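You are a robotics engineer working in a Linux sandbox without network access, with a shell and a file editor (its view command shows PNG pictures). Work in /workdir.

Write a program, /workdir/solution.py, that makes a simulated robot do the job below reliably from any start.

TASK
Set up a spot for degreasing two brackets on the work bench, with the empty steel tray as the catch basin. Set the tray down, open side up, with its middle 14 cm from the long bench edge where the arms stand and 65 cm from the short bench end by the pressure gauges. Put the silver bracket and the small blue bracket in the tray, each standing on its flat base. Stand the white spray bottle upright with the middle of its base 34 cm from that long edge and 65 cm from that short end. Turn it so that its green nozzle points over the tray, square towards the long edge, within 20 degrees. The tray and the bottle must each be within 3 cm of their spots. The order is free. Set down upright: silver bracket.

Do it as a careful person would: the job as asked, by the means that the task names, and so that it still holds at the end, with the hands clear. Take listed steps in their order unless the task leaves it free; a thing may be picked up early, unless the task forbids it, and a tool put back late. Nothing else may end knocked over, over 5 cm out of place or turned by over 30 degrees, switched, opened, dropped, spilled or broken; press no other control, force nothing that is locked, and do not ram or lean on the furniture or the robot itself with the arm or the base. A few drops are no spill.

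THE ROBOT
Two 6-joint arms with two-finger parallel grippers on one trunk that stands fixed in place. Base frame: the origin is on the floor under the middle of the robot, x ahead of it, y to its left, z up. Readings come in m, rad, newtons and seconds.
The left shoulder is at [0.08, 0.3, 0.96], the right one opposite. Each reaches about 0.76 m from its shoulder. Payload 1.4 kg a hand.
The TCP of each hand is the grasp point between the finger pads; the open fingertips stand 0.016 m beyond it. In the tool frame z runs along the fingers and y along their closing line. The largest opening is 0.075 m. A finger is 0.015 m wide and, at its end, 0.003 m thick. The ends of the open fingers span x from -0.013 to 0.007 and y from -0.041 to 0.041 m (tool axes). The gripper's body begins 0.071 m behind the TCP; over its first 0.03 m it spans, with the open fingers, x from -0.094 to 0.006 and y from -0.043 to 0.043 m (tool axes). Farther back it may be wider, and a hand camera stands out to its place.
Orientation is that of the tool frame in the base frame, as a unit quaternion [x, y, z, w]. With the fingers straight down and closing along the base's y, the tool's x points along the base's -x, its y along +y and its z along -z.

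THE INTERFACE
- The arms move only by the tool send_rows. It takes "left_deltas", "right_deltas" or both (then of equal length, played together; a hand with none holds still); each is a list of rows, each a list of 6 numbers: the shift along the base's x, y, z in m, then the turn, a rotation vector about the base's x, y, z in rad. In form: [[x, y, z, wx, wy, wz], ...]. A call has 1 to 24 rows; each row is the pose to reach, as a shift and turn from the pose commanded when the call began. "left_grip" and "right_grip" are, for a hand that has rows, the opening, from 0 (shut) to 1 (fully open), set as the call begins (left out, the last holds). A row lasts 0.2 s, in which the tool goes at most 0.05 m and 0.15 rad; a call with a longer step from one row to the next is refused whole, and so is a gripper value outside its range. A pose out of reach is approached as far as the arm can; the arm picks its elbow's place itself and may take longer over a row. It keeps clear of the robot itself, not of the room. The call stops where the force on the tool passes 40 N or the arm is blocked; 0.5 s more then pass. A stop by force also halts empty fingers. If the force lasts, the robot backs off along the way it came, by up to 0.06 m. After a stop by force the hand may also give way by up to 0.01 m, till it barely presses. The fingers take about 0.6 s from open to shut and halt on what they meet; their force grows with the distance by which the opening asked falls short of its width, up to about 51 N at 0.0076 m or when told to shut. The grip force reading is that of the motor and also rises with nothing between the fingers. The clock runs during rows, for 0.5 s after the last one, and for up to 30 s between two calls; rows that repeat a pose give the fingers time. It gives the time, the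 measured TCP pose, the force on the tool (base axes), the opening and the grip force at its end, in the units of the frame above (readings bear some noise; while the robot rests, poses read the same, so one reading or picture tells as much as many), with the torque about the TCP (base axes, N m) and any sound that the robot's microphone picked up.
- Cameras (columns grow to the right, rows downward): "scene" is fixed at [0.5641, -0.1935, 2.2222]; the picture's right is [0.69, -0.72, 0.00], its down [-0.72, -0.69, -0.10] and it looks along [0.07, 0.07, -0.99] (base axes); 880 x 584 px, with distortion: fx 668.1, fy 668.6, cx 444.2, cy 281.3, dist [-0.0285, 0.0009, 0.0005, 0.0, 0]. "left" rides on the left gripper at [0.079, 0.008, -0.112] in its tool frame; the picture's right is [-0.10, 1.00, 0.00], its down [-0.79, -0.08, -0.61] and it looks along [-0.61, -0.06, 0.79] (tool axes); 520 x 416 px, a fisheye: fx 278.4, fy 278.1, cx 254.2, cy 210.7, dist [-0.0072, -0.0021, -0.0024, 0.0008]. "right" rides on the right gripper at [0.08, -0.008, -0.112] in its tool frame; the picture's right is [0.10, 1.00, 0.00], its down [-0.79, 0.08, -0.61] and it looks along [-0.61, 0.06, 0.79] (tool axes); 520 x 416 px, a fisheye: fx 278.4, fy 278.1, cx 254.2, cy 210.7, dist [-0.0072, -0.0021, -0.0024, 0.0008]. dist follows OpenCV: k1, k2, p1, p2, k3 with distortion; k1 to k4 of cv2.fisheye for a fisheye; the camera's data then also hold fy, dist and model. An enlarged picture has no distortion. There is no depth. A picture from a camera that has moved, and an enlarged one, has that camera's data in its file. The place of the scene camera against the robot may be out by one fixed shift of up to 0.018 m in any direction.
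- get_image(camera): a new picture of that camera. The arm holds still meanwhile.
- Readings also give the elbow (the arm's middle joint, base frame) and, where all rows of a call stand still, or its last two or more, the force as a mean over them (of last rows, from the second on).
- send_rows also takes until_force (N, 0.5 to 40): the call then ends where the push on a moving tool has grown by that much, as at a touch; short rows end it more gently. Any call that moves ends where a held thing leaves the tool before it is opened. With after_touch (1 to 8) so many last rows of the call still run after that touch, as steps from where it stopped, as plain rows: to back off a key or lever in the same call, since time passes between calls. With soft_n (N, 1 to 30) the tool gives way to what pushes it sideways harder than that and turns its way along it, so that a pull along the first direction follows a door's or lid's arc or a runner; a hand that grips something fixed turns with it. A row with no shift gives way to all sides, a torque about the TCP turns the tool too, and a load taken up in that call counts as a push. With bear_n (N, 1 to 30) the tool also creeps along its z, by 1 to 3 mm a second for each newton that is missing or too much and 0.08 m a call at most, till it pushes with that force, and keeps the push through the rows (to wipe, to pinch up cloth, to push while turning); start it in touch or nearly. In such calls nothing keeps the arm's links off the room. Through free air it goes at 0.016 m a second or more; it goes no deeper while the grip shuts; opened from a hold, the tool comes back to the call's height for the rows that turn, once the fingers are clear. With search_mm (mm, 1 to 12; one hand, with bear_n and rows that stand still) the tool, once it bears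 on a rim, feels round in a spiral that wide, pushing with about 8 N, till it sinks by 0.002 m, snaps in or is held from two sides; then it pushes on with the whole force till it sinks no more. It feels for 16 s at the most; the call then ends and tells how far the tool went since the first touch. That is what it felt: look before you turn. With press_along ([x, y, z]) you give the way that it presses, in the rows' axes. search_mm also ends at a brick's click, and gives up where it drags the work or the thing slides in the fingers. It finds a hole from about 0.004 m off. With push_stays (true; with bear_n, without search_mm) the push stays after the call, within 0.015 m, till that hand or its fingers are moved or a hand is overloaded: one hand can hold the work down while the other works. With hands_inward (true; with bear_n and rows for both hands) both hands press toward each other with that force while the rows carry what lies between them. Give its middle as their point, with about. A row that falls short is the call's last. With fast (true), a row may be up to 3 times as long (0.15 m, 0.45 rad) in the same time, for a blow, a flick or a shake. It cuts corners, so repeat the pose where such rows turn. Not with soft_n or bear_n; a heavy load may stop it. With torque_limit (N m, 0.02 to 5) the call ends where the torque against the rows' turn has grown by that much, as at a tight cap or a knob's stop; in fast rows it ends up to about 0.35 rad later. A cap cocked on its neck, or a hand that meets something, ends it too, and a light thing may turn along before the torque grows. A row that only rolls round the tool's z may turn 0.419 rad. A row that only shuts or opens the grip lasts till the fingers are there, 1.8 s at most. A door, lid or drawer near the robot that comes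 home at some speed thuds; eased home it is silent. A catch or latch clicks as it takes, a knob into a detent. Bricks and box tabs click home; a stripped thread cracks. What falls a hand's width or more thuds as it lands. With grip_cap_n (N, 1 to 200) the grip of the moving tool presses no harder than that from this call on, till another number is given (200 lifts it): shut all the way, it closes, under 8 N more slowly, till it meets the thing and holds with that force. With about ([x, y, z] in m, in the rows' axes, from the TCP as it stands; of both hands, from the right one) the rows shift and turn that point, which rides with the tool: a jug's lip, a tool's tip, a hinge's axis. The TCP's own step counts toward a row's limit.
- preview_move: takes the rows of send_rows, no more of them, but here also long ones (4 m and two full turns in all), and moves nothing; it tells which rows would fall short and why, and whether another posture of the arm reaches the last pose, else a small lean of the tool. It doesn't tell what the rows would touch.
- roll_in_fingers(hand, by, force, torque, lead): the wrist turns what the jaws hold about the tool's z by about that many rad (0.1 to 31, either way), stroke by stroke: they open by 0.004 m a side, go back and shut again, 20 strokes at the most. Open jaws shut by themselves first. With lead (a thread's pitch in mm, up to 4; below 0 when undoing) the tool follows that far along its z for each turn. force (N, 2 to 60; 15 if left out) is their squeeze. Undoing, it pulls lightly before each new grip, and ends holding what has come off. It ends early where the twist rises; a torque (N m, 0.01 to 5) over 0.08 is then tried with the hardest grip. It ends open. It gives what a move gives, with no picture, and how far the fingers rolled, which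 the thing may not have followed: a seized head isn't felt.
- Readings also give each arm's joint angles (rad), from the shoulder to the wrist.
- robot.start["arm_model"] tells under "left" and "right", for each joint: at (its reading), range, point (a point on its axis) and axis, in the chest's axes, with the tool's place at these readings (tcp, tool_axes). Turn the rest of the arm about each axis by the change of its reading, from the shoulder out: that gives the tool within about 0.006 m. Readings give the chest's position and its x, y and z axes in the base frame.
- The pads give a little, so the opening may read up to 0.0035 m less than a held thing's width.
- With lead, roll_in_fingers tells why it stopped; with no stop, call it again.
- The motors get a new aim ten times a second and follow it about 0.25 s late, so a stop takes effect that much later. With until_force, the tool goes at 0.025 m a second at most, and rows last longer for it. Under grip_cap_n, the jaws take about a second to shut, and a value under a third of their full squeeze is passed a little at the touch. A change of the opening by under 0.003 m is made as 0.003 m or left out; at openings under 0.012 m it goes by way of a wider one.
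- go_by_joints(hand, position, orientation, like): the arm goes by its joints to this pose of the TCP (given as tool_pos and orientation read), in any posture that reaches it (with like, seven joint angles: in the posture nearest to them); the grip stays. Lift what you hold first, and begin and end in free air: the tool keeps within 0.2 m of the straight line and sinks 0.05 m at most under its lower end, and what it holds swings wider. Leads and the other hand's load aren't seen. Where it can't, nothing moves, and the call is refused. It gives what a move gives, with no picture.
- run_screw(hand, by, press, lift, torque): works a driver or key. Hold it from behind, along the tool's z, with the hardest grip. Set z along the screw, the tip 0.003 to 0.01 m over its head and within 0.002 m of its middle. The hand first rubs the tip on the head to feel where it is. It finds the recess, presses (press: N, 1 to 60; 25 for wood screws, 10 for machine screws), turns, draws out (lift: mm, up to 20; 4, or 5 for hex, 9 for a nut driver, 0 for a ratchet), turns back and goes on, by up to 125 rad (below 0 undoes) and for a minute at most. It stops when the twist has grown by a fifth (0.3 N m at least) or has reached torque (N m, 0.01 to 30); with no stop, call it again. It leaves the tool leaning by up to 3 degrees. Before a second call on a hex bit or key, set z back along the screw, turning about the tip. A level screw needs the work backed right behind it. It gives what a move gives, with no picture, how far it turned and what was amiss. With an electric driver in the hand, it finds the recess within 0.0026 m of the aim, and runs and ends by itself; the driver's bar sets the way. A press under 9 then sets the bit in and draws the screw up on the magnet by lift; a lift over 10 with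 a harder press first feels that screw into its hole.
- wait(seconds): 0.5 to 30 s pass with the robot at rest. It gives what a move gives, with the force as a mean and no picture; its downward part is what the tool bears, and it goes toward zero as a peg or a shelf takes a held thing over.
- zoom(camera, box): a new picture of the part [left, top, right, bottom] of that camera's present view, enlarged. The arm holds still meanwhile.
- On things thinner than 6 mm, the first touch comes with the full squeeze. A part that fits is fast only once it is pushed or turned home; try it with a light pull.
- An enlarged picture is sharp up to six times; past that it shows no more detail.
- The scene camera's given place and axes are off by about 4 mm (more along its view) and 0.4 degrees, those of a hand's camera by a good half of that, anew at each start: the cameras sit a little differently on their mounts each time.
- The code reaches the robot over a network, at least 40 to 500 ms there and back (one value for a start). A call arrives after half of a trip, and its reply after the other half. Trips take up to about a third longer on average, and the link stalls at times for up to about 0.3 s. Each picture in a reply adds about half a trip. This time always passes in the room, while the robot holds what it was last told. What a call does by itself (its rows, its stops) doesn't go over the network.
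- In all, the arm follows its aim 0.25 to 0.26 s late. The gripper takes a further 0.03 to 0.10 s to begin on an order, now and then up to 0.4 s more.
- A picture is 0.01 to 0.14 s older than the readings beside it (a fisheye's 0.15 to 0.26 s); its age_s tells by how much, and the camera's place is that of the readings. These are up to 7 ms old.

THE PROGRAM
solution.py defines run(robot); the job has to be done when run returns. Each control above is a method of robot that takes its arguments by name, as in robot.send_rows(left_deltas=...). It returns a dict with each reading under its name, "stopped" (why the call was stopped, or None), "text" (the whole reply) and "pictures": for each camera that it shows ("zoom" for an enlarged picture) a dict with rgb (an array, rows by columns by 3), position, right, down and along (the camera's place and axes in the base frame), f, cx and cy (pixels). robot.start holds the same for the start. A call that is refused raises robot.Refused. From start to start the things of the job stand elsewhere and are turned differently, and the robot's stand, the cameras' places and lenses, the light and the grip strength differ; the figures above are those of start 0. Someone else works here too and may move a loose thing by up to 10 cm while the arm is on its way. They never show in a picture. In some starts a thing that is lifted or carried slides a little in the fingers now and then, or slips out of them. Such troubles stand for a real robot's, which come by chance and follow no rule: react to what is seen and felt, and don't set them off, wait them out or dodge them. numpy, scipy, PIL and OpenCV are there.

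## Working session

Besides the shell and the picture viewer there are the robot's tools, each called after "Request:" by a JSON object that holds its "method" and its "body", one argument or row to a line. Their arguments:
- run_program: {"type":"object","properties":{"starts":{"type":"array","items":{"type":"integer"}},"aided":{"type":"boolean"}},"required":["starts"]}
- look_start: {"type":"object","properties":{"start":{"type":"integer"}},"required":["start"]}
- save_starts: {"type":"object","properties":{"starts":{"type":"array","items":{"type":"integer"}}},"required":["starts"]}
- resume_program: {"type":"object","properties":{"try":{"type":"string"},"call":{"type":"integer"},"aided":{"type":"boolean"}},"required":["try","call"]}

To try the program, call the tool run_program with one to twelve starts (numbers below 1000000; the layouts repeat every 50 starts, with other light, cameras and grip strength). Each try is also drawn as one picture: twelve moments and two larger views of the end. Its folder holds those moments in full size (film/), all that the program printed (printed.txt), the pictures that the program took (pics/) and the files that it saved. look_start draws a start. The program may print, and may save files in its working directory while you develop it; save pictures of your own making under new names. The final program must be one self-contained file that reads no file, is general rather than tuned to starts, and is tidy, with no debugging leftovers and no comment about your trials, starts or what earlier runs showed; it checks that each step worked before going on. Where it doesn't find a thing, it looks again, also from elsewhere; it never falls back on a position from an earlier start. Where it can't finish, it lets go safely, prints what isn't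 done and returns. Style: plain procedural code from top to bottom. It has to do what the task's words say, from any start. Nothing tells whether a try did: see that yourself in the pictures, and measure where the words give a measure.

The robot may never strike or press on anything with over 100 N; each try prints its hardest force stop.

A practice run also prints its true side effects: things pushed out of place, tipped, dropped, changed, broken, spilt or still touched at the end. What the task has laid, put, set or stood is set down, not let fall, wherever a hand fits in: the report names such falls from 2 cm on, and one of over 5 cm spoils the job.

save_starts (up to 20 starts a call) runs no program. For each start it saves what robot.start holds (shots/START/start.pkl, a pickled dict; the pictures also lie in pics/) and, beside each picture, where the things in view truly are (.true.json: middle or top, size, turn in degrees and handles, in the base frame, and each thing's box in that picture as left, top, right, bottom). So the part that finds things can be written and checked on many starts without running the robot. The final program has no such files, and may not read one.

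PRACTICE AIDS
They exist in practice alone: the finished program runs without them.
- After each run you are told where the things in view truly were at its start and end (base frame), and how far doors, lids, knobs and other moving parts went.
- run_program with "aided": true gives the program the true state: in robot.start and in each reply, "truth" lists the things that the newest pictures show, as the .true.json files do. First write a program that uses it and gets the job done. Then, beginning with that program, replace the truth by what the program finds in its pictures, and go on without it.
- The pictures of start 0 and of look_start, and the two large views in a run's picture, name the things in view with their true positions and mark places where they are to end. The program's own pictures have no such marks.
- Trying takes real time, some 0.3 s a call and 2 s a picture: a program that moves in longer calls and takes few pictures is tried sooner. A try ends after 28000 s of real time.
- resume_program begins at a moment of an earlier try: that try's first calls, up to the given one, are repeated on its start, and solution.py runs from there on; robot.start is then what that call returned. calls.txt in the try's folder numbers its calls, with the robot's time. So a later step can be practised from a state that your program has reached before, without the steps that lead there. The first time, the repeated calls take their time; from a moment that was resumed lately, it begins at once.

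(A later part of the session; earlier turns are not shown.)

```bash
cd /workdir/dev; ls; wc -l src/*.py; cat build.py; cat ed.py
```

```text
a.jpg
a.png
b.jpg
build.py
col.py
common.py
crop.py
e1.py
e2.py
e3.py
e4.py
e5.py
e6.py
e7.py
e8.py
e9.py
ed.py
edges.py
grid.py
hooks.py
kin.py
lg.sh
lib.py
m_drop.py
m_end.py
p1.txt
p2.txt
pnp.py
sheet.py
sheet0.jpg
sheet10.jpg
sheet20.jpg
sheet30.jpg
show.py
src
src_v1
src_v2
survey.py
t_aim.py
t_b.py
t_bias.py
t_blk.py
t_bot.py
t_c.py
t_dims.py
t_end.py
t_end2.py
t_f.py
t_gr.py
t_h.py
t_j.py
t_lag.py
t_lo.py
t_ly.py
t_ly2.py
t_ly3.py
t_plan.py
t_q.py
t_qq.py
t_r.py
t_scene.py
t_slip.py
   77 src/00_head.py
  141 src/10_shapes.py
  323 src/20_vision.py
  143 src/30_arm.py
  384 src/40_plan.py
  119 src/50_move.py
  204 src/60_look.py
  206 src/70_job.py
 1597 total
import glob,sys
s='\n\n\n'.join(open(f).read().strip('\n') for f in sorted(glob.glob('/workdir/dev/src/*.py')))+'\n'
if 'dev' in sys.argv: s+=open('/workdir/dev/hooks.py').read()
for a in sys.argv[2:]: s+=open(f'/workdir/dev/{a}.py').read()
compile(s,'s','exec'); open('/workdir/solution.py','w').write(s); print(s.count('\n'),'lines')
import re
def sub(f,a,b):
    f='/workdir/dev/'+(f if '.' in f else __import__('glob').glob('/workdir/dev/src/'+f+'*')[0][13:]); s=open(f).read(); assert s.count(a)==1,(f,a,s.count(a)); open(f,'w').write(s.replace(a,b))
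def fn(f,name,new):
    f=__import__('glob').glob('/workdir/dev/src/'+f+'*')[0]; s=open(f).read()
    m=re.search(r'^def '+name+r'\(.*?(?=^\S|\Z)',s,re.S|re.M) if False else None
    i=s.index('def '+name+'('); m=re.search(r'\n\n\n(?=\S)|\n*\Z',s[i:]); j=i+m.start()
    open(f,'w').write(s[:i]+new.strip('\n')+s[j:] if new.strip() else s[:i]+s[j:].lstrip('\n'))
```

```bash
cd /workdir/dev; cat src/00_head.py src/10_shapes.py src/20_vision.py
```

```text
"""Set up a degreasing spot: tray and spray bottle on their spots, both brackets in the tray.

The program repeats one cycle until the pictures show the job done: survey the bench from
above, choose the next thing, plan a grasp and a low carry, home in on the thing with the
hand camera, carry it and set it down by touch. Poses are 4x4 matrices in the base frame.
"""
import cv2
import numpy as np
from scipy.ndimage import map_coordinates
from scipy.spatial import ConvexHull, cKDTree
from scipy.spatial.transform import Rotation, Slerp

# The bench, and the spots as (distance from the long edge, distance from the gauge end).
BENCH_TOP, BENCH_DEPTH, BENCH_LENGTH = 0.90, 0.966, 1.63
TRAY_SPOT, BOTTLE_SPOT = (0.14, 0.65), (0.34, 0.65)
TRAY_FLOOR = 0.004

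BOTTLE, TRAY, SILVER, BLUE = "spray bottle", "steel tray", "silver bracket", "blue bracket"
BRACKETS = (SILVER, BLUE)
HANDS = ("left", "right")


# ---------------------------------------------------------------- poses

def pose(position=(0, 0, 0), turn=(0, 0, 0)):
    """Poses from positions and rotation vectors; both may be arrays of them."""
    position, turn = np.broadcast_arrays(np.asarray(position, float), np.asarray(turn, float))
    out = np.zeros(position.shape[:-1] + (4, 4))
    out[..., :3, :3] = Rotation.from_rotvec(turn.reshape(-1, 3).copy()).as_matrix().reshape(out[..., :3, :3].shape)
    out[..., :3, 3] = position
    out[..., 3, 3] = 1
    return out


def vector(x, y, z):
    return np.stack(np.broadcast_arrays(x, y, z), -1).astype(float)


def standing(x, y, yaw, height=0.0):
    """Poses of a thing standing upright on the bench, or at a height above it."""
    return pose(vector(x, y, BENCH_TOP + height), vector(0, 0, yaw))


def yaw_of(poses):
    return np.arctan2(poses[..., 1, 0], poses[..., 0, 0])


def wrap(angle, period=2 * np.pi):
    return (angle + period / 2) % period - period / 2


def apply(poses, points):
    return points @ np.swapaxes(poses[..., :3, :3], -1, -2) + poses[..., None, :3, 3]


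def twist(a, b):
    """The shift and the rotation vector that lead from one pose to another."""
    return np.r_[(b - a)[:3, 3], Rotation.from_matrix(b[:3, :3] @ a[:3, :3].T).as_rotvec()]


def apart(a, b):
    """Level distance between the places of two poses."""
    return np.linalg.norm(a[..., :2, 3] - b[..., :2, 3], axis=-1)


def is_lying(place):
    return place[2, 2] < 0.6


def grid(*axes):
    return np.stack(np.meshgrid(*axes, indexing="ij"), -1).reshape(-1, len(axes))


def ramp(value, zero_at, one_at):
    return np.clip((value - zero_at) / (one_at - zero_at), 0, 1)


# ---------------------------------------------------------------- the shapes of the things

def block(x, y, z):
    return grid(x, y, z).astype(float)


def oval(half_x, half_y, z, squareness=2.0, count=20):
    angle = (np.arange(count) + 0.5) * 2 * np.pi / count
    c, s = np.cos(angle), np.sin(angle)
    radius = (abs(c) ** squareness + abs(s) ** squareness) ** (-1 / squareness)
    return vector(half_x * radius * c, half_y * radius * s, z)


def slab(outline, y_from, y_to):
    """An outline in the x-z plane, drawn out along y."""
    return np.array([(x, y, z) for x, z in outline for y in (y_from, y_to)])


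def make_shape(parts, spacing):
    """Convex parts as face planes, and points along their edges with the two faces that meet there."""
    planes, points, tangents, faces = [], [], [], []
    for corners in parts:
        hull = ConvexHull(corners)
        planes.append(np.unique(hull.equations.round(5), axis=0))
        for face, others in enumerate(hull.neighbors):
            for opposite, other in enumerate(others):
                normals = hull.equations[[face, other], :3]
                if other < face or normals[0] @ normals[1] > 0.9999:
                    continue
                a, b = corners[np.delete(hull.simplices[face], opposite)]
                length = np.linalg.norm(b - a)
                count = int(length / spacing + 0.6)
                for share in (np.arange(count) + 0.5) / max(count, 1):
                    points.append(a + share * (b - a))
                    tangents.append((b - a) / length)
                    faces.append(normals)
    return {"parts": parts, "planes": planes, "points": np.array(points),
            "tangents": np.array(tangents), "faces": np.array(faces)}


def only_edges(shape, keep):
    return dict(shape, **{key: shape[key][keep] for key in ("points", "tangents", "faces")})


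def bracket_shape(colour):
    """A plate along x with two ears. Probes are (points, colour map, weight)."""
    arc = np.radians(np.arange(10, 171, 20))
    ear = [(-0.0168, 0.008), (0.0168, 0.008)] + list(zip(0.014 * np.cos(arc), 0.024 + 0.014 * np.sin(arc)))
    shape = make_shape([block((-0.035, 0.035), (-0.014, 0.014), (0, 0.008)),
                        slab(ear, -0.014, -0.008), slab(ear, 0.008, 0.014)], 0.004)
    pads = block((-0.031, -0.021, 0.021, 0.031), (-0.009, 0.009), (0.008,))
    ears = block((-0.006, 0.006), (-0.011, 0.0, 0.011), (0.02,))
    shape["probes"] = [(pads, colour, 0.7), (ears, colour, 0.3),
                       (oval(0.044, 0.024, 0.006, 5), colour, -0.8)]
    shape["holes"] = [vector((-0.026, 0.026), 0, 0.008)[:, None] + oval(radius, radius, 0, 2, 8) for radius in (0.001, 0.0055)]
    shape["boxes"] = [((-0.035, -0.014, 0), (0.035, 0.014, 0.008)), ((-0.016, -0.014, 0), (0.016, 0.014, 0.038))]
    shape.update(radius=0.038, height=0.038, period=np.pi, step=0.004)
    return shape


def lying_shape(colour):
    """A bracket that has fallen on its side: its y points up."""
    side = np.vstack([block((-0.031, -0.021, 0.021, 0.031), (0.014,), (0.004,)), block((-0.01, 0.01), (0.014,), (0.012, 0.026))])
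    around = np.vstack([block((-0.044, 0.044), (0.007,), (0.004,)), block((-0.028, 0.028), (0.007,), (-0.012, 0.024))])
    holes = [(oval(radius, radius, 0, 2, 8)[:, (0, 2, 1)] + (0, 0.014, 0.024))[None] for radius in (0.001, 0.008)]
    return dict(bracket_shape(colour), probes=[(side, colour, 1.0), (around, colour, -0.8)], holes=holes, period=2 * np.pi)


def tray_shape():
    """A floor, long along x, and four walls."""
    high = (0, 0.022)
    walls = [block((-0.093, 0.093), (side * 0.0585, side * 0.0625), high) for side in (-1, 1)]
    walls += [block((side * 0.096, side * 0.1), (-0.055, 0.055), high) for side in (-1, 1)]
    shape = make_shape(walls + [block((-0.097, 0.097), (-0.059, 0.059), (0, TRAY_FLOOR))], 0.008)
    floor = block(np.linspace(-0.07, 0.07, 4), (-0.035, 0, 0.035), (0.012,))
    shape["probes"] = [(floor, "pale", 0.4), (oval(0.091, 0.054, 0.018, 8, 28), "thing", 0.6),
                       (oval(0.111, 0.074, 0.012, 8, 28), "thing", -0.8)]
    shape["boxes"] = [((-0.1, y, 0), (0.1, y + 0.005, 0.022)) for y in (-0.0625, 0.0575)]
    shape["boxes"] += [((x, -0.0625, 0), (x + 0.005, 0.0625, 0.022)) for x in (-0.1, 0.095)]
    shape.update(radius=0.118, height=0.022, period=np.pi, step=0.008)
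    return shape


def bottle_shape(spacing):
    """Body, neck, collar, head, nozzle and trigger; the nozzle points along x."""
    rings = [oval(*size) for size in ((0.049, 0.026, 0, 2.6), (0.0525, 0.029, 0.006, 2.6), (0.0525, 0.029, 0.1, 2.6),
                                      (0.045, 0.026, 0.12, 2.4), (0.035, 0.0215, 0.138, 2.2), (0.022, 0.019, 0.168),
                                      (0.0142, 0.0142, 0.181), (0.0142, 0.0142, 0.209))]
    body = [np.vstack(rings[:5]), np.vstack(rings[4:7]), np.vstack(rings[6:])]
    collar = np.vstack([oval(0.0163, 0.0163, z) for z in (0.208, 0.228)])
    head = slab([(0.045, 0.27), (-0.027, 0.267), (-0.034, 0.259), (-0.04, 0.238), (0.012, 0.24), (0.045, 0.252)],
                -0.012, 0.012)
    nozzle = block((0.045, 0.059), (-0.007, 0.007), (0.254, 0.268))
    trigger = slab([(0.031, 0.247), (0.04, 0.247), (0.046, 0.218), (0.044, 0.204), (0.038, 0.204)], -0.006, 0.006)
    shape = make_shape(body + [collar, head, nozzle, trigger], spacing)
    seam = (abs(shape["tangents"][:, 2]) < 1e-6) & (abs(shape["points"][:, 2] - 0.155) < 0.04)
    shape = only_edges(shape, ~seam)
    top = block(np.linspace(-0.028, 0.038, 5), (-0.007, 0.007), (0.262,))
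    inside = np.vstack([oval(0.043, 0.02, z, 2.6, 8) for z in (0.01, 0.105)] + [oval(0.016, 0.011, 0.15, 2, 4)])
    around = np.vstack([oval(0.066, 0.042, z, 2.6, 12) for z in (0.01, 0.1)] + [oval(0.072, 0.028, 0.26, 4, 12)])
    green = np.array([(0.052, 0, 0.261), (0.052, 0, 0.266), (0, 0, 0.218)])
    shape["probes"] = [(top, "pale", 0.3), (inside, "thing", 0.4), (green, "green", 0.4), (around, "thing", -0.5)]
    shape["boxes"] = [((-0.0525, -0.029, 0), (0.0525, 0.029, 0.125)), ((-0.042, -0.024, 0.125), (0.042, 0.024, 0.15)),
                      ((-0.028, -0.02, 0.15), (0.028, 0.02, 0.172)), ((-0.016, -0.016, 0.172), (0.016, 0.016, 0.23)),
                      ((-0.041, -0.013, 0.226), (0.059, 0.013, 0.27)), ((0.031, -0.006, 0.2), (0.047, 0.006, 0.23))]
    shape.update(radius=0.06, height=0.27, period=2 * np.pi, step=spacing)
    return shape


def bottle_front_shape():
    """The bottle as a hand camera sees it: from the front and from below, against the ceiling."""
    shape = bottle_shape(0.005)
    green = np.vstack([block((0.012,), (-0.009, 0, 0.009), (0.215,)), block((0.043,), (-0.003, 0.003), (0.21, 0.228)),
                       block((0.055,), (-0.003, 0.003), (0.257,))])
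    plain = np.vstack([block((0.012,), (-0.008, 0, 0.008), (0.197,)), block((0.012,), (-0.023, 0.023), (0.215,)),
                       block((0.055,), (-0.014, 0, 0.014), (0.28,)), block((0.055,), (-0.014, 0.014), (0.257,))])
    shape["probes"] = [(green, "green", 1.0), (plain, "green", -1.0)]
    return only_edges(shape, shape["points"][:, 2] > 0.07)


SHAPES = {BOTTLE: bottle_shape(0.008), TRAY: tray_shape(), SILVER: bracket_shape("pale"), BLUE: bracket_shape("blue")}
BENCH_SHAPE = make_shape([block((0, BENCH_DEPTH), (0, BENCH_LENGTH), (-0.001, 0))], 0.015)
LONG_EDGES = only_edges(BENCH_SHAPE, abs(BENCH_SHAPE["tangents"][:, 1]) > 0.9)
BENCH_END = make_shape([block((0, BENCH_DEPTH), (0, 0.7), (-0.04, 0))], 0.012)
BENCH_END = only_edges(BENCH_END, BENCH_END["points"][:, 1] < 0.69)
HAND_SHAPES = {**SHAPES, BOTTLE: bottle_front_shape()}
LYING_SHAPES = {SILVER: lying_shape("pale"), BLUE: lying_shape("blue")}
ON_SIDE = pose((0, 0, 0.014), (np.pi / 2, 0, 0))
HALF_UP = pose((0, 0, 0.008), (0.6, 0, 0))  # from this tilt a bracket settles on its base


def gripper_outline(opening):
    """The fingers and the gripper's body in the tool frame, as convex parts."""
    sections = [(0.016, -0.013, 0.003), (-0.035, -0.04, 0.021), (-0.071, -0.094, 0.037)]
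    parts = [block((-0.094, 0.006), (-0.045, 0.045), (-0.1, -0.071))]
    for side in (-1, 1):
        rings = [block((back, 0.007), (side * opening / 2, side * (opening / 2 + thick)), (z,)) for z, back, thick in sections]
        parts += [np.vstack(rings[:2]), np.vstack(rings[1:])]
    return parts


# ---------------------------------------------------------------- pictures

def project(view, points):
    offset = (points - view["position"]).astype(np.float32)
    x, y, z = (offset @ np.asarray(view[axis], np.float32) for axis in ("right", "down", "along"))
    k = view.get("dist")
    if view.get("model") == "fisheye":
        radius = np.hypot(x, y) + 1e-9
        angle = np.arctan2(radius, z)
        scale = angle * np.polyval([k[3], k[2], k[1], k[0], 1], np.minimum(angle, 1.4) ** 2) / radius
        x, y = x * scale, y * scale
    else:
        x, y = x / np.maximum(z, 1e-3), y / np.maximum(z, 1e-3)
        if k is not None:
            r2 = np.minimum(x * x + y * y, 4)
            scale = 1 + r2 * (k[0] + r2 * (k[1] + r2 * k[4]))
            x, y = (x * scale + 2 * k[2] * x * y + k[3] * (r2 + 2 * x * x),
                    y * scale + 2 * k[3] * x * y + k[2] * (r2 + 2 * y * y))
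    return np.stack([view["f"] * x + view["cx"], view.get("fy", view["f"]) * y + view["cy"]], -1)


def pixel_index(image, pixels):
    rows, columns = image.shape[-2:]
    return (np.clip(pixels[..., 1] + 0.5, 0, rows - 1).astype(int), np.clip(pixels[..., 0] + 0.5, 0, columns - 1).astype(int))


def at(image, pixels):
    return image[pixel_index(image, pixels)]


def analyse(picture):
    """A picture with maps of how its colours differ from the bench's, its gradients and what it can show."""
    view = dict(picture)
    log = np.log(cv2.GaussianBlur(picture["rgb"].astype(np.float32), (0, 0), 0.7) + 8)
    yellow, red, light = (log[..., 0] + log[..., 1]) / 2 - log[..., 2], log[..., 0] - log[..., 1], log[..., 1]
    bench = (yellow > 0.4) & (abs(red) < 0.35) & (light > np.log(70))
    if bench.sum() < 200:
        bench = yellow >= np.percentile(yellow, 90)
    bench_yellow, bench_red, bench_light = (np.median(channel[bench]) for channel in (yellow, red, light))
    grey = ramp(yellow / max(bench_yellow, 0.4), 0.8, 0.5)
    dark = ramp(light - bench_light, -0.8, -1.2)
    view["light"] = light
    view["blue"] = ramp(yellow, -0.05, -0.4)
    view["green"] = ramp(bench_red - red, 0.15, 0.35) * ramp(yellow, 0.0, 0.2)
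    view["pale"] = grey * (1 - dark) * (1 - view["blue"]) * (1 - view["green"])
    view["thing"] = np.maximum.reduce([grey, dark, ramp(abs(bench_red - red), 0.15, 0.35)])
    view["bench"] = (1 - view["thing"]) * ramp(light - bench_light, -0.75, -0.55)
    view["gradients"] = [[cv2.Sobel(channel, cv2.CV_32F, dx, 1 - dx) / 8 for dx in (1, 0)]
                         for channel in (light, 1.5 * yellow, red)]
    view["open"] = np.zeros(light.shape, np.uint8)
    view["open"][2:-2, 2:-2] = 1
    if view.get("model") == "fisheye":
        view["open"] &= cv2.circle(np.zeros_like(view["open"]), (int(view["cx"]), int(view["cy"])), int(1.02 * view["f"]), 1, -1)
    return view


def cover(view, parts, border):
    """Mark what lies behind these convex parts as hidden."""
    for corners in parts:
        between = (corners[:, None] + corners[None]).reshape(-1, 3) / 2
        outline = cv2.convexHull(np.clip(project(view, between), -5000, 5000).round().astype(np.int32))
        cv2.fillConvexPoly(view["open"], outline, 0)
        cv2.polylines(view["open"], [outline], True, 0, 2 * border + 1)


def cover_thing(view, name, place):
    cover(view, [apply(place, part) for part in SHAPES[name]["parts"]], 2)


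def visible_edges(shape, place, view):
    """Edge points of a shape that the camera can see, and the edges' normals in the picture."""
    eye = apply(np.linalg.inv(place), view["position"][None])[0]
    points, faces = shape["points"], shape["faces"]
    facing = np.einsum("nfk,nk->nf", faces, eye - points) > 0
    sharp = np.einsum("nk,nk->n", faces[:, 0], faces[:, 1]) < 0.6
    keep = np.flatnonzero((facing[:, 0] != facing[:, 1]) | (sharp & facing[:, 0]))
    for planes in shape["planes"]:
        rays = eye - points[keep]
        rays /= np.linalg.norm(rays, axis=1, keepdims=True)
        rate = rays @ planes[:, :3].T
        depth = -(points[keep] @ planes[:, :3].T + planes[:, 3]) / np.where(abs(rate) < 1e-9, 1e-9, rate)
        enters, leaves = np.where(rate < 0, depth, 0).max(1), np.where(rate >= 0, depth, np.inf).min(1)
        keep = keep[leaves - enters < 0.001]
    step = 0.002 * shape["tangents"][keep]
    along = project(view, apply(place, points[keep] + step)) - project(view, apply(place, points[keep] - step))
    length = np.linalg.norm(along, axis=1)
    long_enough = length > 0.3 * np.median(length)
    normals = along[:, ::-1] * (1, -1) / np.maximum(length, 1e-9)[:, None]
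    return points[keep][long_enough], normals[long_enough]


def edge_strength(gradients, normal_x, normal_y):
    """From 0 to 1: how clearly an edge runs across the given normal."""
    across = np.sqrt(sum((gx * normal_x + gy * normal_y) ** 2 for gx, gy in gradients))
    along = np.sqrt(sum((gx * normal_y - gy * normal_x) ** 2 for gx, gy in gradients))
    strength = np.maximum(across - along, 0)
    return strength / (strength + 0.04)


def edge_profiles(view, pixels, normals, reach):
    offsets = np.arange(-reach, reach + 0.1, 0.5)
    samples = pixels[:, None] + offsets[:, None] * normals[:, None]
    where = [samples[..., 1], samples[..., 0]]
    gradients = [[map_coordinates(g, where, order=1) for g in pair] for pair in view["gradients"]]
    return offsets, edge_strength(gradients, normals[:, :1], normals[:, 1:]) * at(view["open"], samples)


def colour_score(shape, places, view):
    score = 0
    for points, colour, weight in shape["probes"]:
        pixels = project(view, apply(places, points))
        score = score + weight * np.where(at(view["open"], pixels), at(view[colour], pixels), 0.4).mean(-1)
    return score


def hole_score(shape, place, view):
    """From 0 to 1: whether all holes of a pale shape show as dark spots."""
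    if shape["probes"][0][1] != "pale" or "holes" not in shape:
        return 0.0
    inner, outer = (at(view["light"], project(view, apply(place, rings))) for rings in shape["holes"])
    return ramp(np.percentile(outer, 25, axis=1) - np.median(inner, axis=1), 0.1, 0.5).min()


def moved(place, pivot, change):
    """A place turned about a pivot and shifted; change is (shift, rotation vector)."""
    return pose(pivot + change[..., :3], change[..., 3:]) @ pose(-pivot) @ place


def fit_edges(shape, guess, view, pivot, slack, reaches, change=(0, 0, 0, 0, 0, 0)):
    """Move a shape from a guess, starting with a given change, until its edges lie on the picture's.

    slack is how far it may be expected to shift and turn, per axis. Returns the change.
    """
    change = np.array(change, float)
    for reach in reaches:
        places = moved(guess, pivot, change + 1e-3 * np.vstack([np.zeros(6), np.eye(6)]))
        points, normals = visible_edges(shape, places[0], view)
        pixels = project(view, apply(places, points))
        slope = np.einsum("ink,nk->ni", pixels[1:] - pixels[0], normals) / 1e-3
        offsets, strength = edge_profiles(view, pixels[0], normals, reach)
        best = (strength * np.exp(-0.4 * (offsets / reach) ** 2)).argmax(1)
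        error, trust = offsets[best], strength[np.arange(len(best)), best] ** 2
        step = np.zeros(6)
        for _ in range(4):
            weight = 0.15 * trust / (1 + ((error - slope @ step) / (0.5 + 0.25 * reach)) ** 2) / (0.5 + 0.1 * reach) ** 2
            step = np.linalg.solve(slope.T @ (weight[:, None] * slope) + np.diag(slack ** -2.0),
                                   slope.T @ (weight * error) - change / slack ** 2)
        change += step
    return change


def edge_score(shape, place, view):
    """The mean strength of a shape's edges in a picture, and the share of them in view."""
    points, normals = visible_edges(shape, place, view)
    pixels = project(view, apply(place, points))
    shown = at(view["open"], pixels) > 0
    strength = edge_profiles(view, pixels, normals, 1.0)[1].max(1)
    return strength[shown].sum() / max(shown.sum(), 1), shown.mean()


def best_distinct(shape, spots, scores, count):
    """The best rows of spots (place, then yaw) that are not mere neighbours of a better one."""
    scores, chosen = scores.copy(), []
    while len(chosen) < count and len(scores) and scores.max() > -np.inf:
        spot = spots[scores.argmax()]
        chosen.append(spot)
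        near = np.linalg.norm(spots[:, :-1] - spot[:-1], axis=1) < 2.6 * shape["step"]
        scores[near & (abs(wrap(spots[:, -1] - spot[-1], shape["period"])) < 0.4)] = -np.inf
    return chosen


def search_near(shape, view, guess, pivot, slack):
    """Find a shape near a guess, within some twice the slack. Returns its place and a quality from 0 to 1."""
    step = max(0.6 * shape["step"], slack[0] / 8)
    step_px = step * view["f"] / np.linalg.norm(guess[:3, 3] + (0, 0, 0.7 * shape["height"]) - view["position"])
    angles = np.arange(8) * np.pi / 8
    spread = np.ones((2 * int(0.5 * step_px + 0.5) + 1,) * 2, np.uint8)
    edges = np.array([cv2.blur(cv2.dilate(edge_strength(view["gradients"], np.cos(a), np.sin(a)).astype(np.float32),
                                          spread), spread.shape) for a in angles])
    edges[:, view["open"] == 0] = 0.25
    shifts = step * grid(*(np.arange(-count, count + 1) for count in (2.5 * slack[:3] / step).astype(int)))
    shifts = shifts[np.linalg.norm(shifts / slack[:3], axis=1) < 2.6]
    turns = int(min(2 * slack[5], shape["period"] / 2) / 0.11)
    spots, scores = [], []
    for turn in 0.11 * np.arange(-turns, turns + 1):
        changes = np.c_[shifts, np.tile((0, 0, turn), (len(shifts), 1))]
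        points, normals = visible_edges(shape, moved(guess, pivot, np.array([0, 0, 0, 0, 0, turn])), view)
        bins = np.round(np.arctan2(normals[:, 1], normals[:, 0]) * 8 / np.pi).astype(int) % 8
        places = moved(guess, pivot, changes)
        pixels = project(view, apply(places, points[::2]))
        scores.append(edges[(bins[::2],) + pixel_index(edges, pixels)].mean(1) + 0.3 * colour_score(shape, places, view)
                      - 0.004 * ((changes / slack) ** 2).sum(1))
        spots.append(changes[:, [0, 1, 2, 5]])
    best, best_quality = guess, 0.0
    reaches = np.maximum(np.array([2.5, 2, 1.5, 1.2, 1, 0.7, 0.5, 0.3, 0.2]) * step_px, 2).round()
    for x, y, z, turn in best_distinct(shape, np.vstack(spots), np.concatenate(scores), 8 if slack[2] > 0.001 else 4):
        change = fit_edges(shape, guess, view, pivot, slack, reaches, (x, y, z, 0, 0, turn))
        place = moved(guess, pivot, change)
        strength, shown = edge_score(shape, place, view)
        looks = max(colour_score(shape, place, view), hole_score(shape, place, view))
        quality = (0.7 * strength + 0.3 * looks) * ramp(shown, 0.1, 0.4) - 0.004 * ((change / slack) ** 2).sum()
        if quality > best_quality:
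            best, best_quality = place, float(quality)
    return best, best_quality


def on_bench(turn):
    """The slack of a thing that stands on the bench and may be turned by about so much."""
    return np.array([0.014, 0.014, 1e-4, 1e-3, 1e-3, turn])


def search_bench(name, view, bench):
    """The likeliest places of a thing on the near part of the bench, judged by colour."""
    shape = SHAPES[name]
    step = 1.25 * shape["step"]
    spots = apply(bench, grid(np.arange(0, 0.4 if name in BRACKETS else 0.56, step), np.arange(0.1, BENCH_LENGTH - 0.05, step), (0,)))
    points, colour, _ = shape["probes"][0]
    pixels = project(view, spots + (0, 0, points[0, 2]))
    around = cv2.dilate(view[colour], np.ones((3, 3), np.uint8))
    spots = spots[(at(around, pixels) > 0.4) & (at(view["open"], pixels) > 0), :2]
    yaws = np.arange(0, shape["period"], 0.17)
    scores = [colour_score(shape, standing(*spots.T, yaw), view) for yaw in yaws]
    spots = np.vstack([np.c_[spots, np.full(len(spots), yaw)] for yaw in yaws])
    found = []
    for spot in best_distinct(shape, spots, np.concatenate(scores), 8):
        start = standing(*spot)
        place = moved(start, start[:3, 3], fit_edges(shape, start, view, start[:3, 3], on_bench(0.5), (3, 2, 2)))
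        found.append((colour_score(shape, place, view) + 0.5 * edge_score(shape, place, view)[0], place))
    return [place for _, place in sorted(found, key=lambda pair: -pair[0])]


def from_above(view, image, origin, size, cell):
    """An image redrawn on a level grid at bench height; rows run along the origin's x."""
    x, y = np.arange(0, size[0], cell), np.arange(0, size[1], cell)
    pixels = project(view, apply(origin, grid(x, y, (0,)))).reshape(len(x), len(y), 2).astype(np.float32)
    return cv2.remap(image, pixels[..., 0], pixels[..., 1], cv2.INTER_LINEAR)


def find_bench(view):
    """The bench's corner between the long edge and the gauge end, the scene camera's error, and whether an end shows.

    The known size of the bench tells how high and how tilted the camera really is.
    """
    cell, origin, size = 0.004, standing(0.1, -1.6, 0), (1.7, 3.2)
    seen = from_above(view, view["open"].astype(np.float32), origin, size, cell) > 0.99
    top = ((from_above(view, view["bench"], origin, size, cell) > 0.5) & seen).astype(np.uint8)
    count, labels, stats, _ = cv2.connectedComponentsWithStats(cv2.morphologyEx(top, cv2.MORPH_OPEN, np.ones((3, 3))))
    if count < 2:
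        return None
    top = (labels == 1 + stats[1:, cv2.CC_STAT_AREA].argmax()).astype(np.float32)
    soft = cv2.GaussianBlur(top, (0, 0), 2)
    rim = (top > cv2.erode(top, np.ones((3, 3)))) & (cv2.erode(seen.astype(np.uint8), np.ones((9, 9))) > 0)
    points = np.argwhere(rim) * cell + origin[:2, 3]
    inward = np.stack([cv2.Sobel(soft, cv2.CV_32F, dx, 1 - dx)[rim] for dx in (0, 1)], -1)
    inward /= np.linalg.norm(inward, axis=1, keepdims=True) + 1e-9
    inside = np.argwhere(top > 0) * cell + origin[:2, 3]

    def border(heading):
        """Where the bench begins along a heading, and over what length that border shows."""
        way = np.array([np.cos(heading), np.sin(heading)])
        first = np.percentile(inside @ way, 0.1)
        offsets = (points @ way)[inward @ way > 0.95]
        support = [(np.sum(abs(offsets - offset) < 0.005) * cell, offset) for offset in first + np.arange(-0.02, 0.03, 0.002)]
        return max(support)

    yaw = max(np.arange(-0.3, 0.3, 0.005), key=lambda heading: border(heading)[0])
    (edge_length, edge), (end_length, end), (far_length, far_end) = (border(yaw + turn) for turn in (0, np.pi / 2, -np.pi / 2))
    if edge_length < 0.2:
        return None
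    end_seen = max(end_length, far_length) > 0.16
    if not end_seen:
        end -= 0.05
    elif end_length <= 0.16:
        end = -far_end - BENCH_LENGTH
    rough = standing(0, 0, yaw) @ pose((edge, end, 0))
    slack = np.array([0.05, 0.05, 0.012, 0.007, 0.007, 0.05])
    shape = BENCH_SHAPE if end_seen else LONG_EDGES
    seen_at = moved(rough, view["position"], fit_edges(shape, rough, view, view["position"], slack, (12, 10, 8, 6, 4, 3, 2, 2)))
    middle = np.array([[0.2, 0.85, 0]])
    level = standing(0, 0, yaw_of(seen_at))
    level[:2, 3] = (apply(seen_at, middle) - apply(level, middle))[0, :2]
    return level, level @ np.linalg.inv(seen_at), end_seen


def thin_outlines(view, bench, cell):
    """The outlines of thin things, such as tools, that lie near the bench's gauge end, as gradients on a level grid."""
    taken = from_above(view, 1 - view["bench"] * view["open"].astype(np.float32), bench @ pose((0.03, 0, 0)), (0.8, 0.7), cell)
    bulky = cv2.morphologyEx((taken > 0.3).astype(np.uint8), cv2.MORPH_OPEN, np.ones((21, 21)))
    clear = cv2.dilate(bulky, np.ones((31, 31))) == 0
    soft = cv2.GaussianBlur(taken, (0, 0), 1.5)
    return np.dstack([weight * clear * cv2.Sobel(soft, cv2.CV_32F, dx, 1 - dx) for dx, weight in ((0, 0.5), (1, 1))]).astype(np.float32)


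def end_offset(view, scene, bench):
    """How far along the bench its gauge end lies from where it is guessed, going by a hand's view; or None.

    The bench's outline places the hand camera, and thin things that both cameras show tie that to the scene.
    """
    slack, eye = np.array([0.02, 0.1, 0.015, 0.04, 0.04, 0.04]), view["position"]
    best, best_quality = None, 0.68
    for start in np.random.default_rng(0).normal(size=(80, 6)) * slack * (0, 0.8, 0, 0.8, 0.8, 0.8):
        change = fit_edges(BENCH_END, bench, view, eye, slack, (20, 16, 12, 8, 6, 4, 3, 2, 2), start)
        strength, shown = edge_score(BENCH_END, moved(bench, eye, change), view)
        quality = strength * ramp(shown, 0.2, 0.4) - 0.004 * ((change / slack) ** 2).sum()
        if quality > best_quality:
            best, best_quality = moved(bench, eye, change), quality
    if best is None:
        return None
    placed, cell = corrected(view, bench @ np.linalg.inv(best)), 0.002
    wide = np.pad(thin_outlines(scene, bench, cell), ((10, 10), (120, 120), (0, 0)))
    match = cv2.matchTemplate(wide, thin_outlines(placed, bench, cell), cv2.TM_CCORR).max(0)
    offsets, by_arm = cell * np.arange(-120, 121), (eye - placed["position"]) @ bench[:3, 1]
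    return offsets[(np.maximum(match, 1.0) * np.exp(-0.5 * ((offsets - by_arm) / 0.06) ** 2)).argmax()]


def corrected(picture, correction):
    """A picture whose camera is moved by a rigid correction."""
    picture = dict(picture, position=apply(correction, np.asarray(picture["position"])[None])[0])
    for axis in ("right", "down", "along"):
        picture[axis] = correction[:3, :3] @ picture[axis]
    return picture
```

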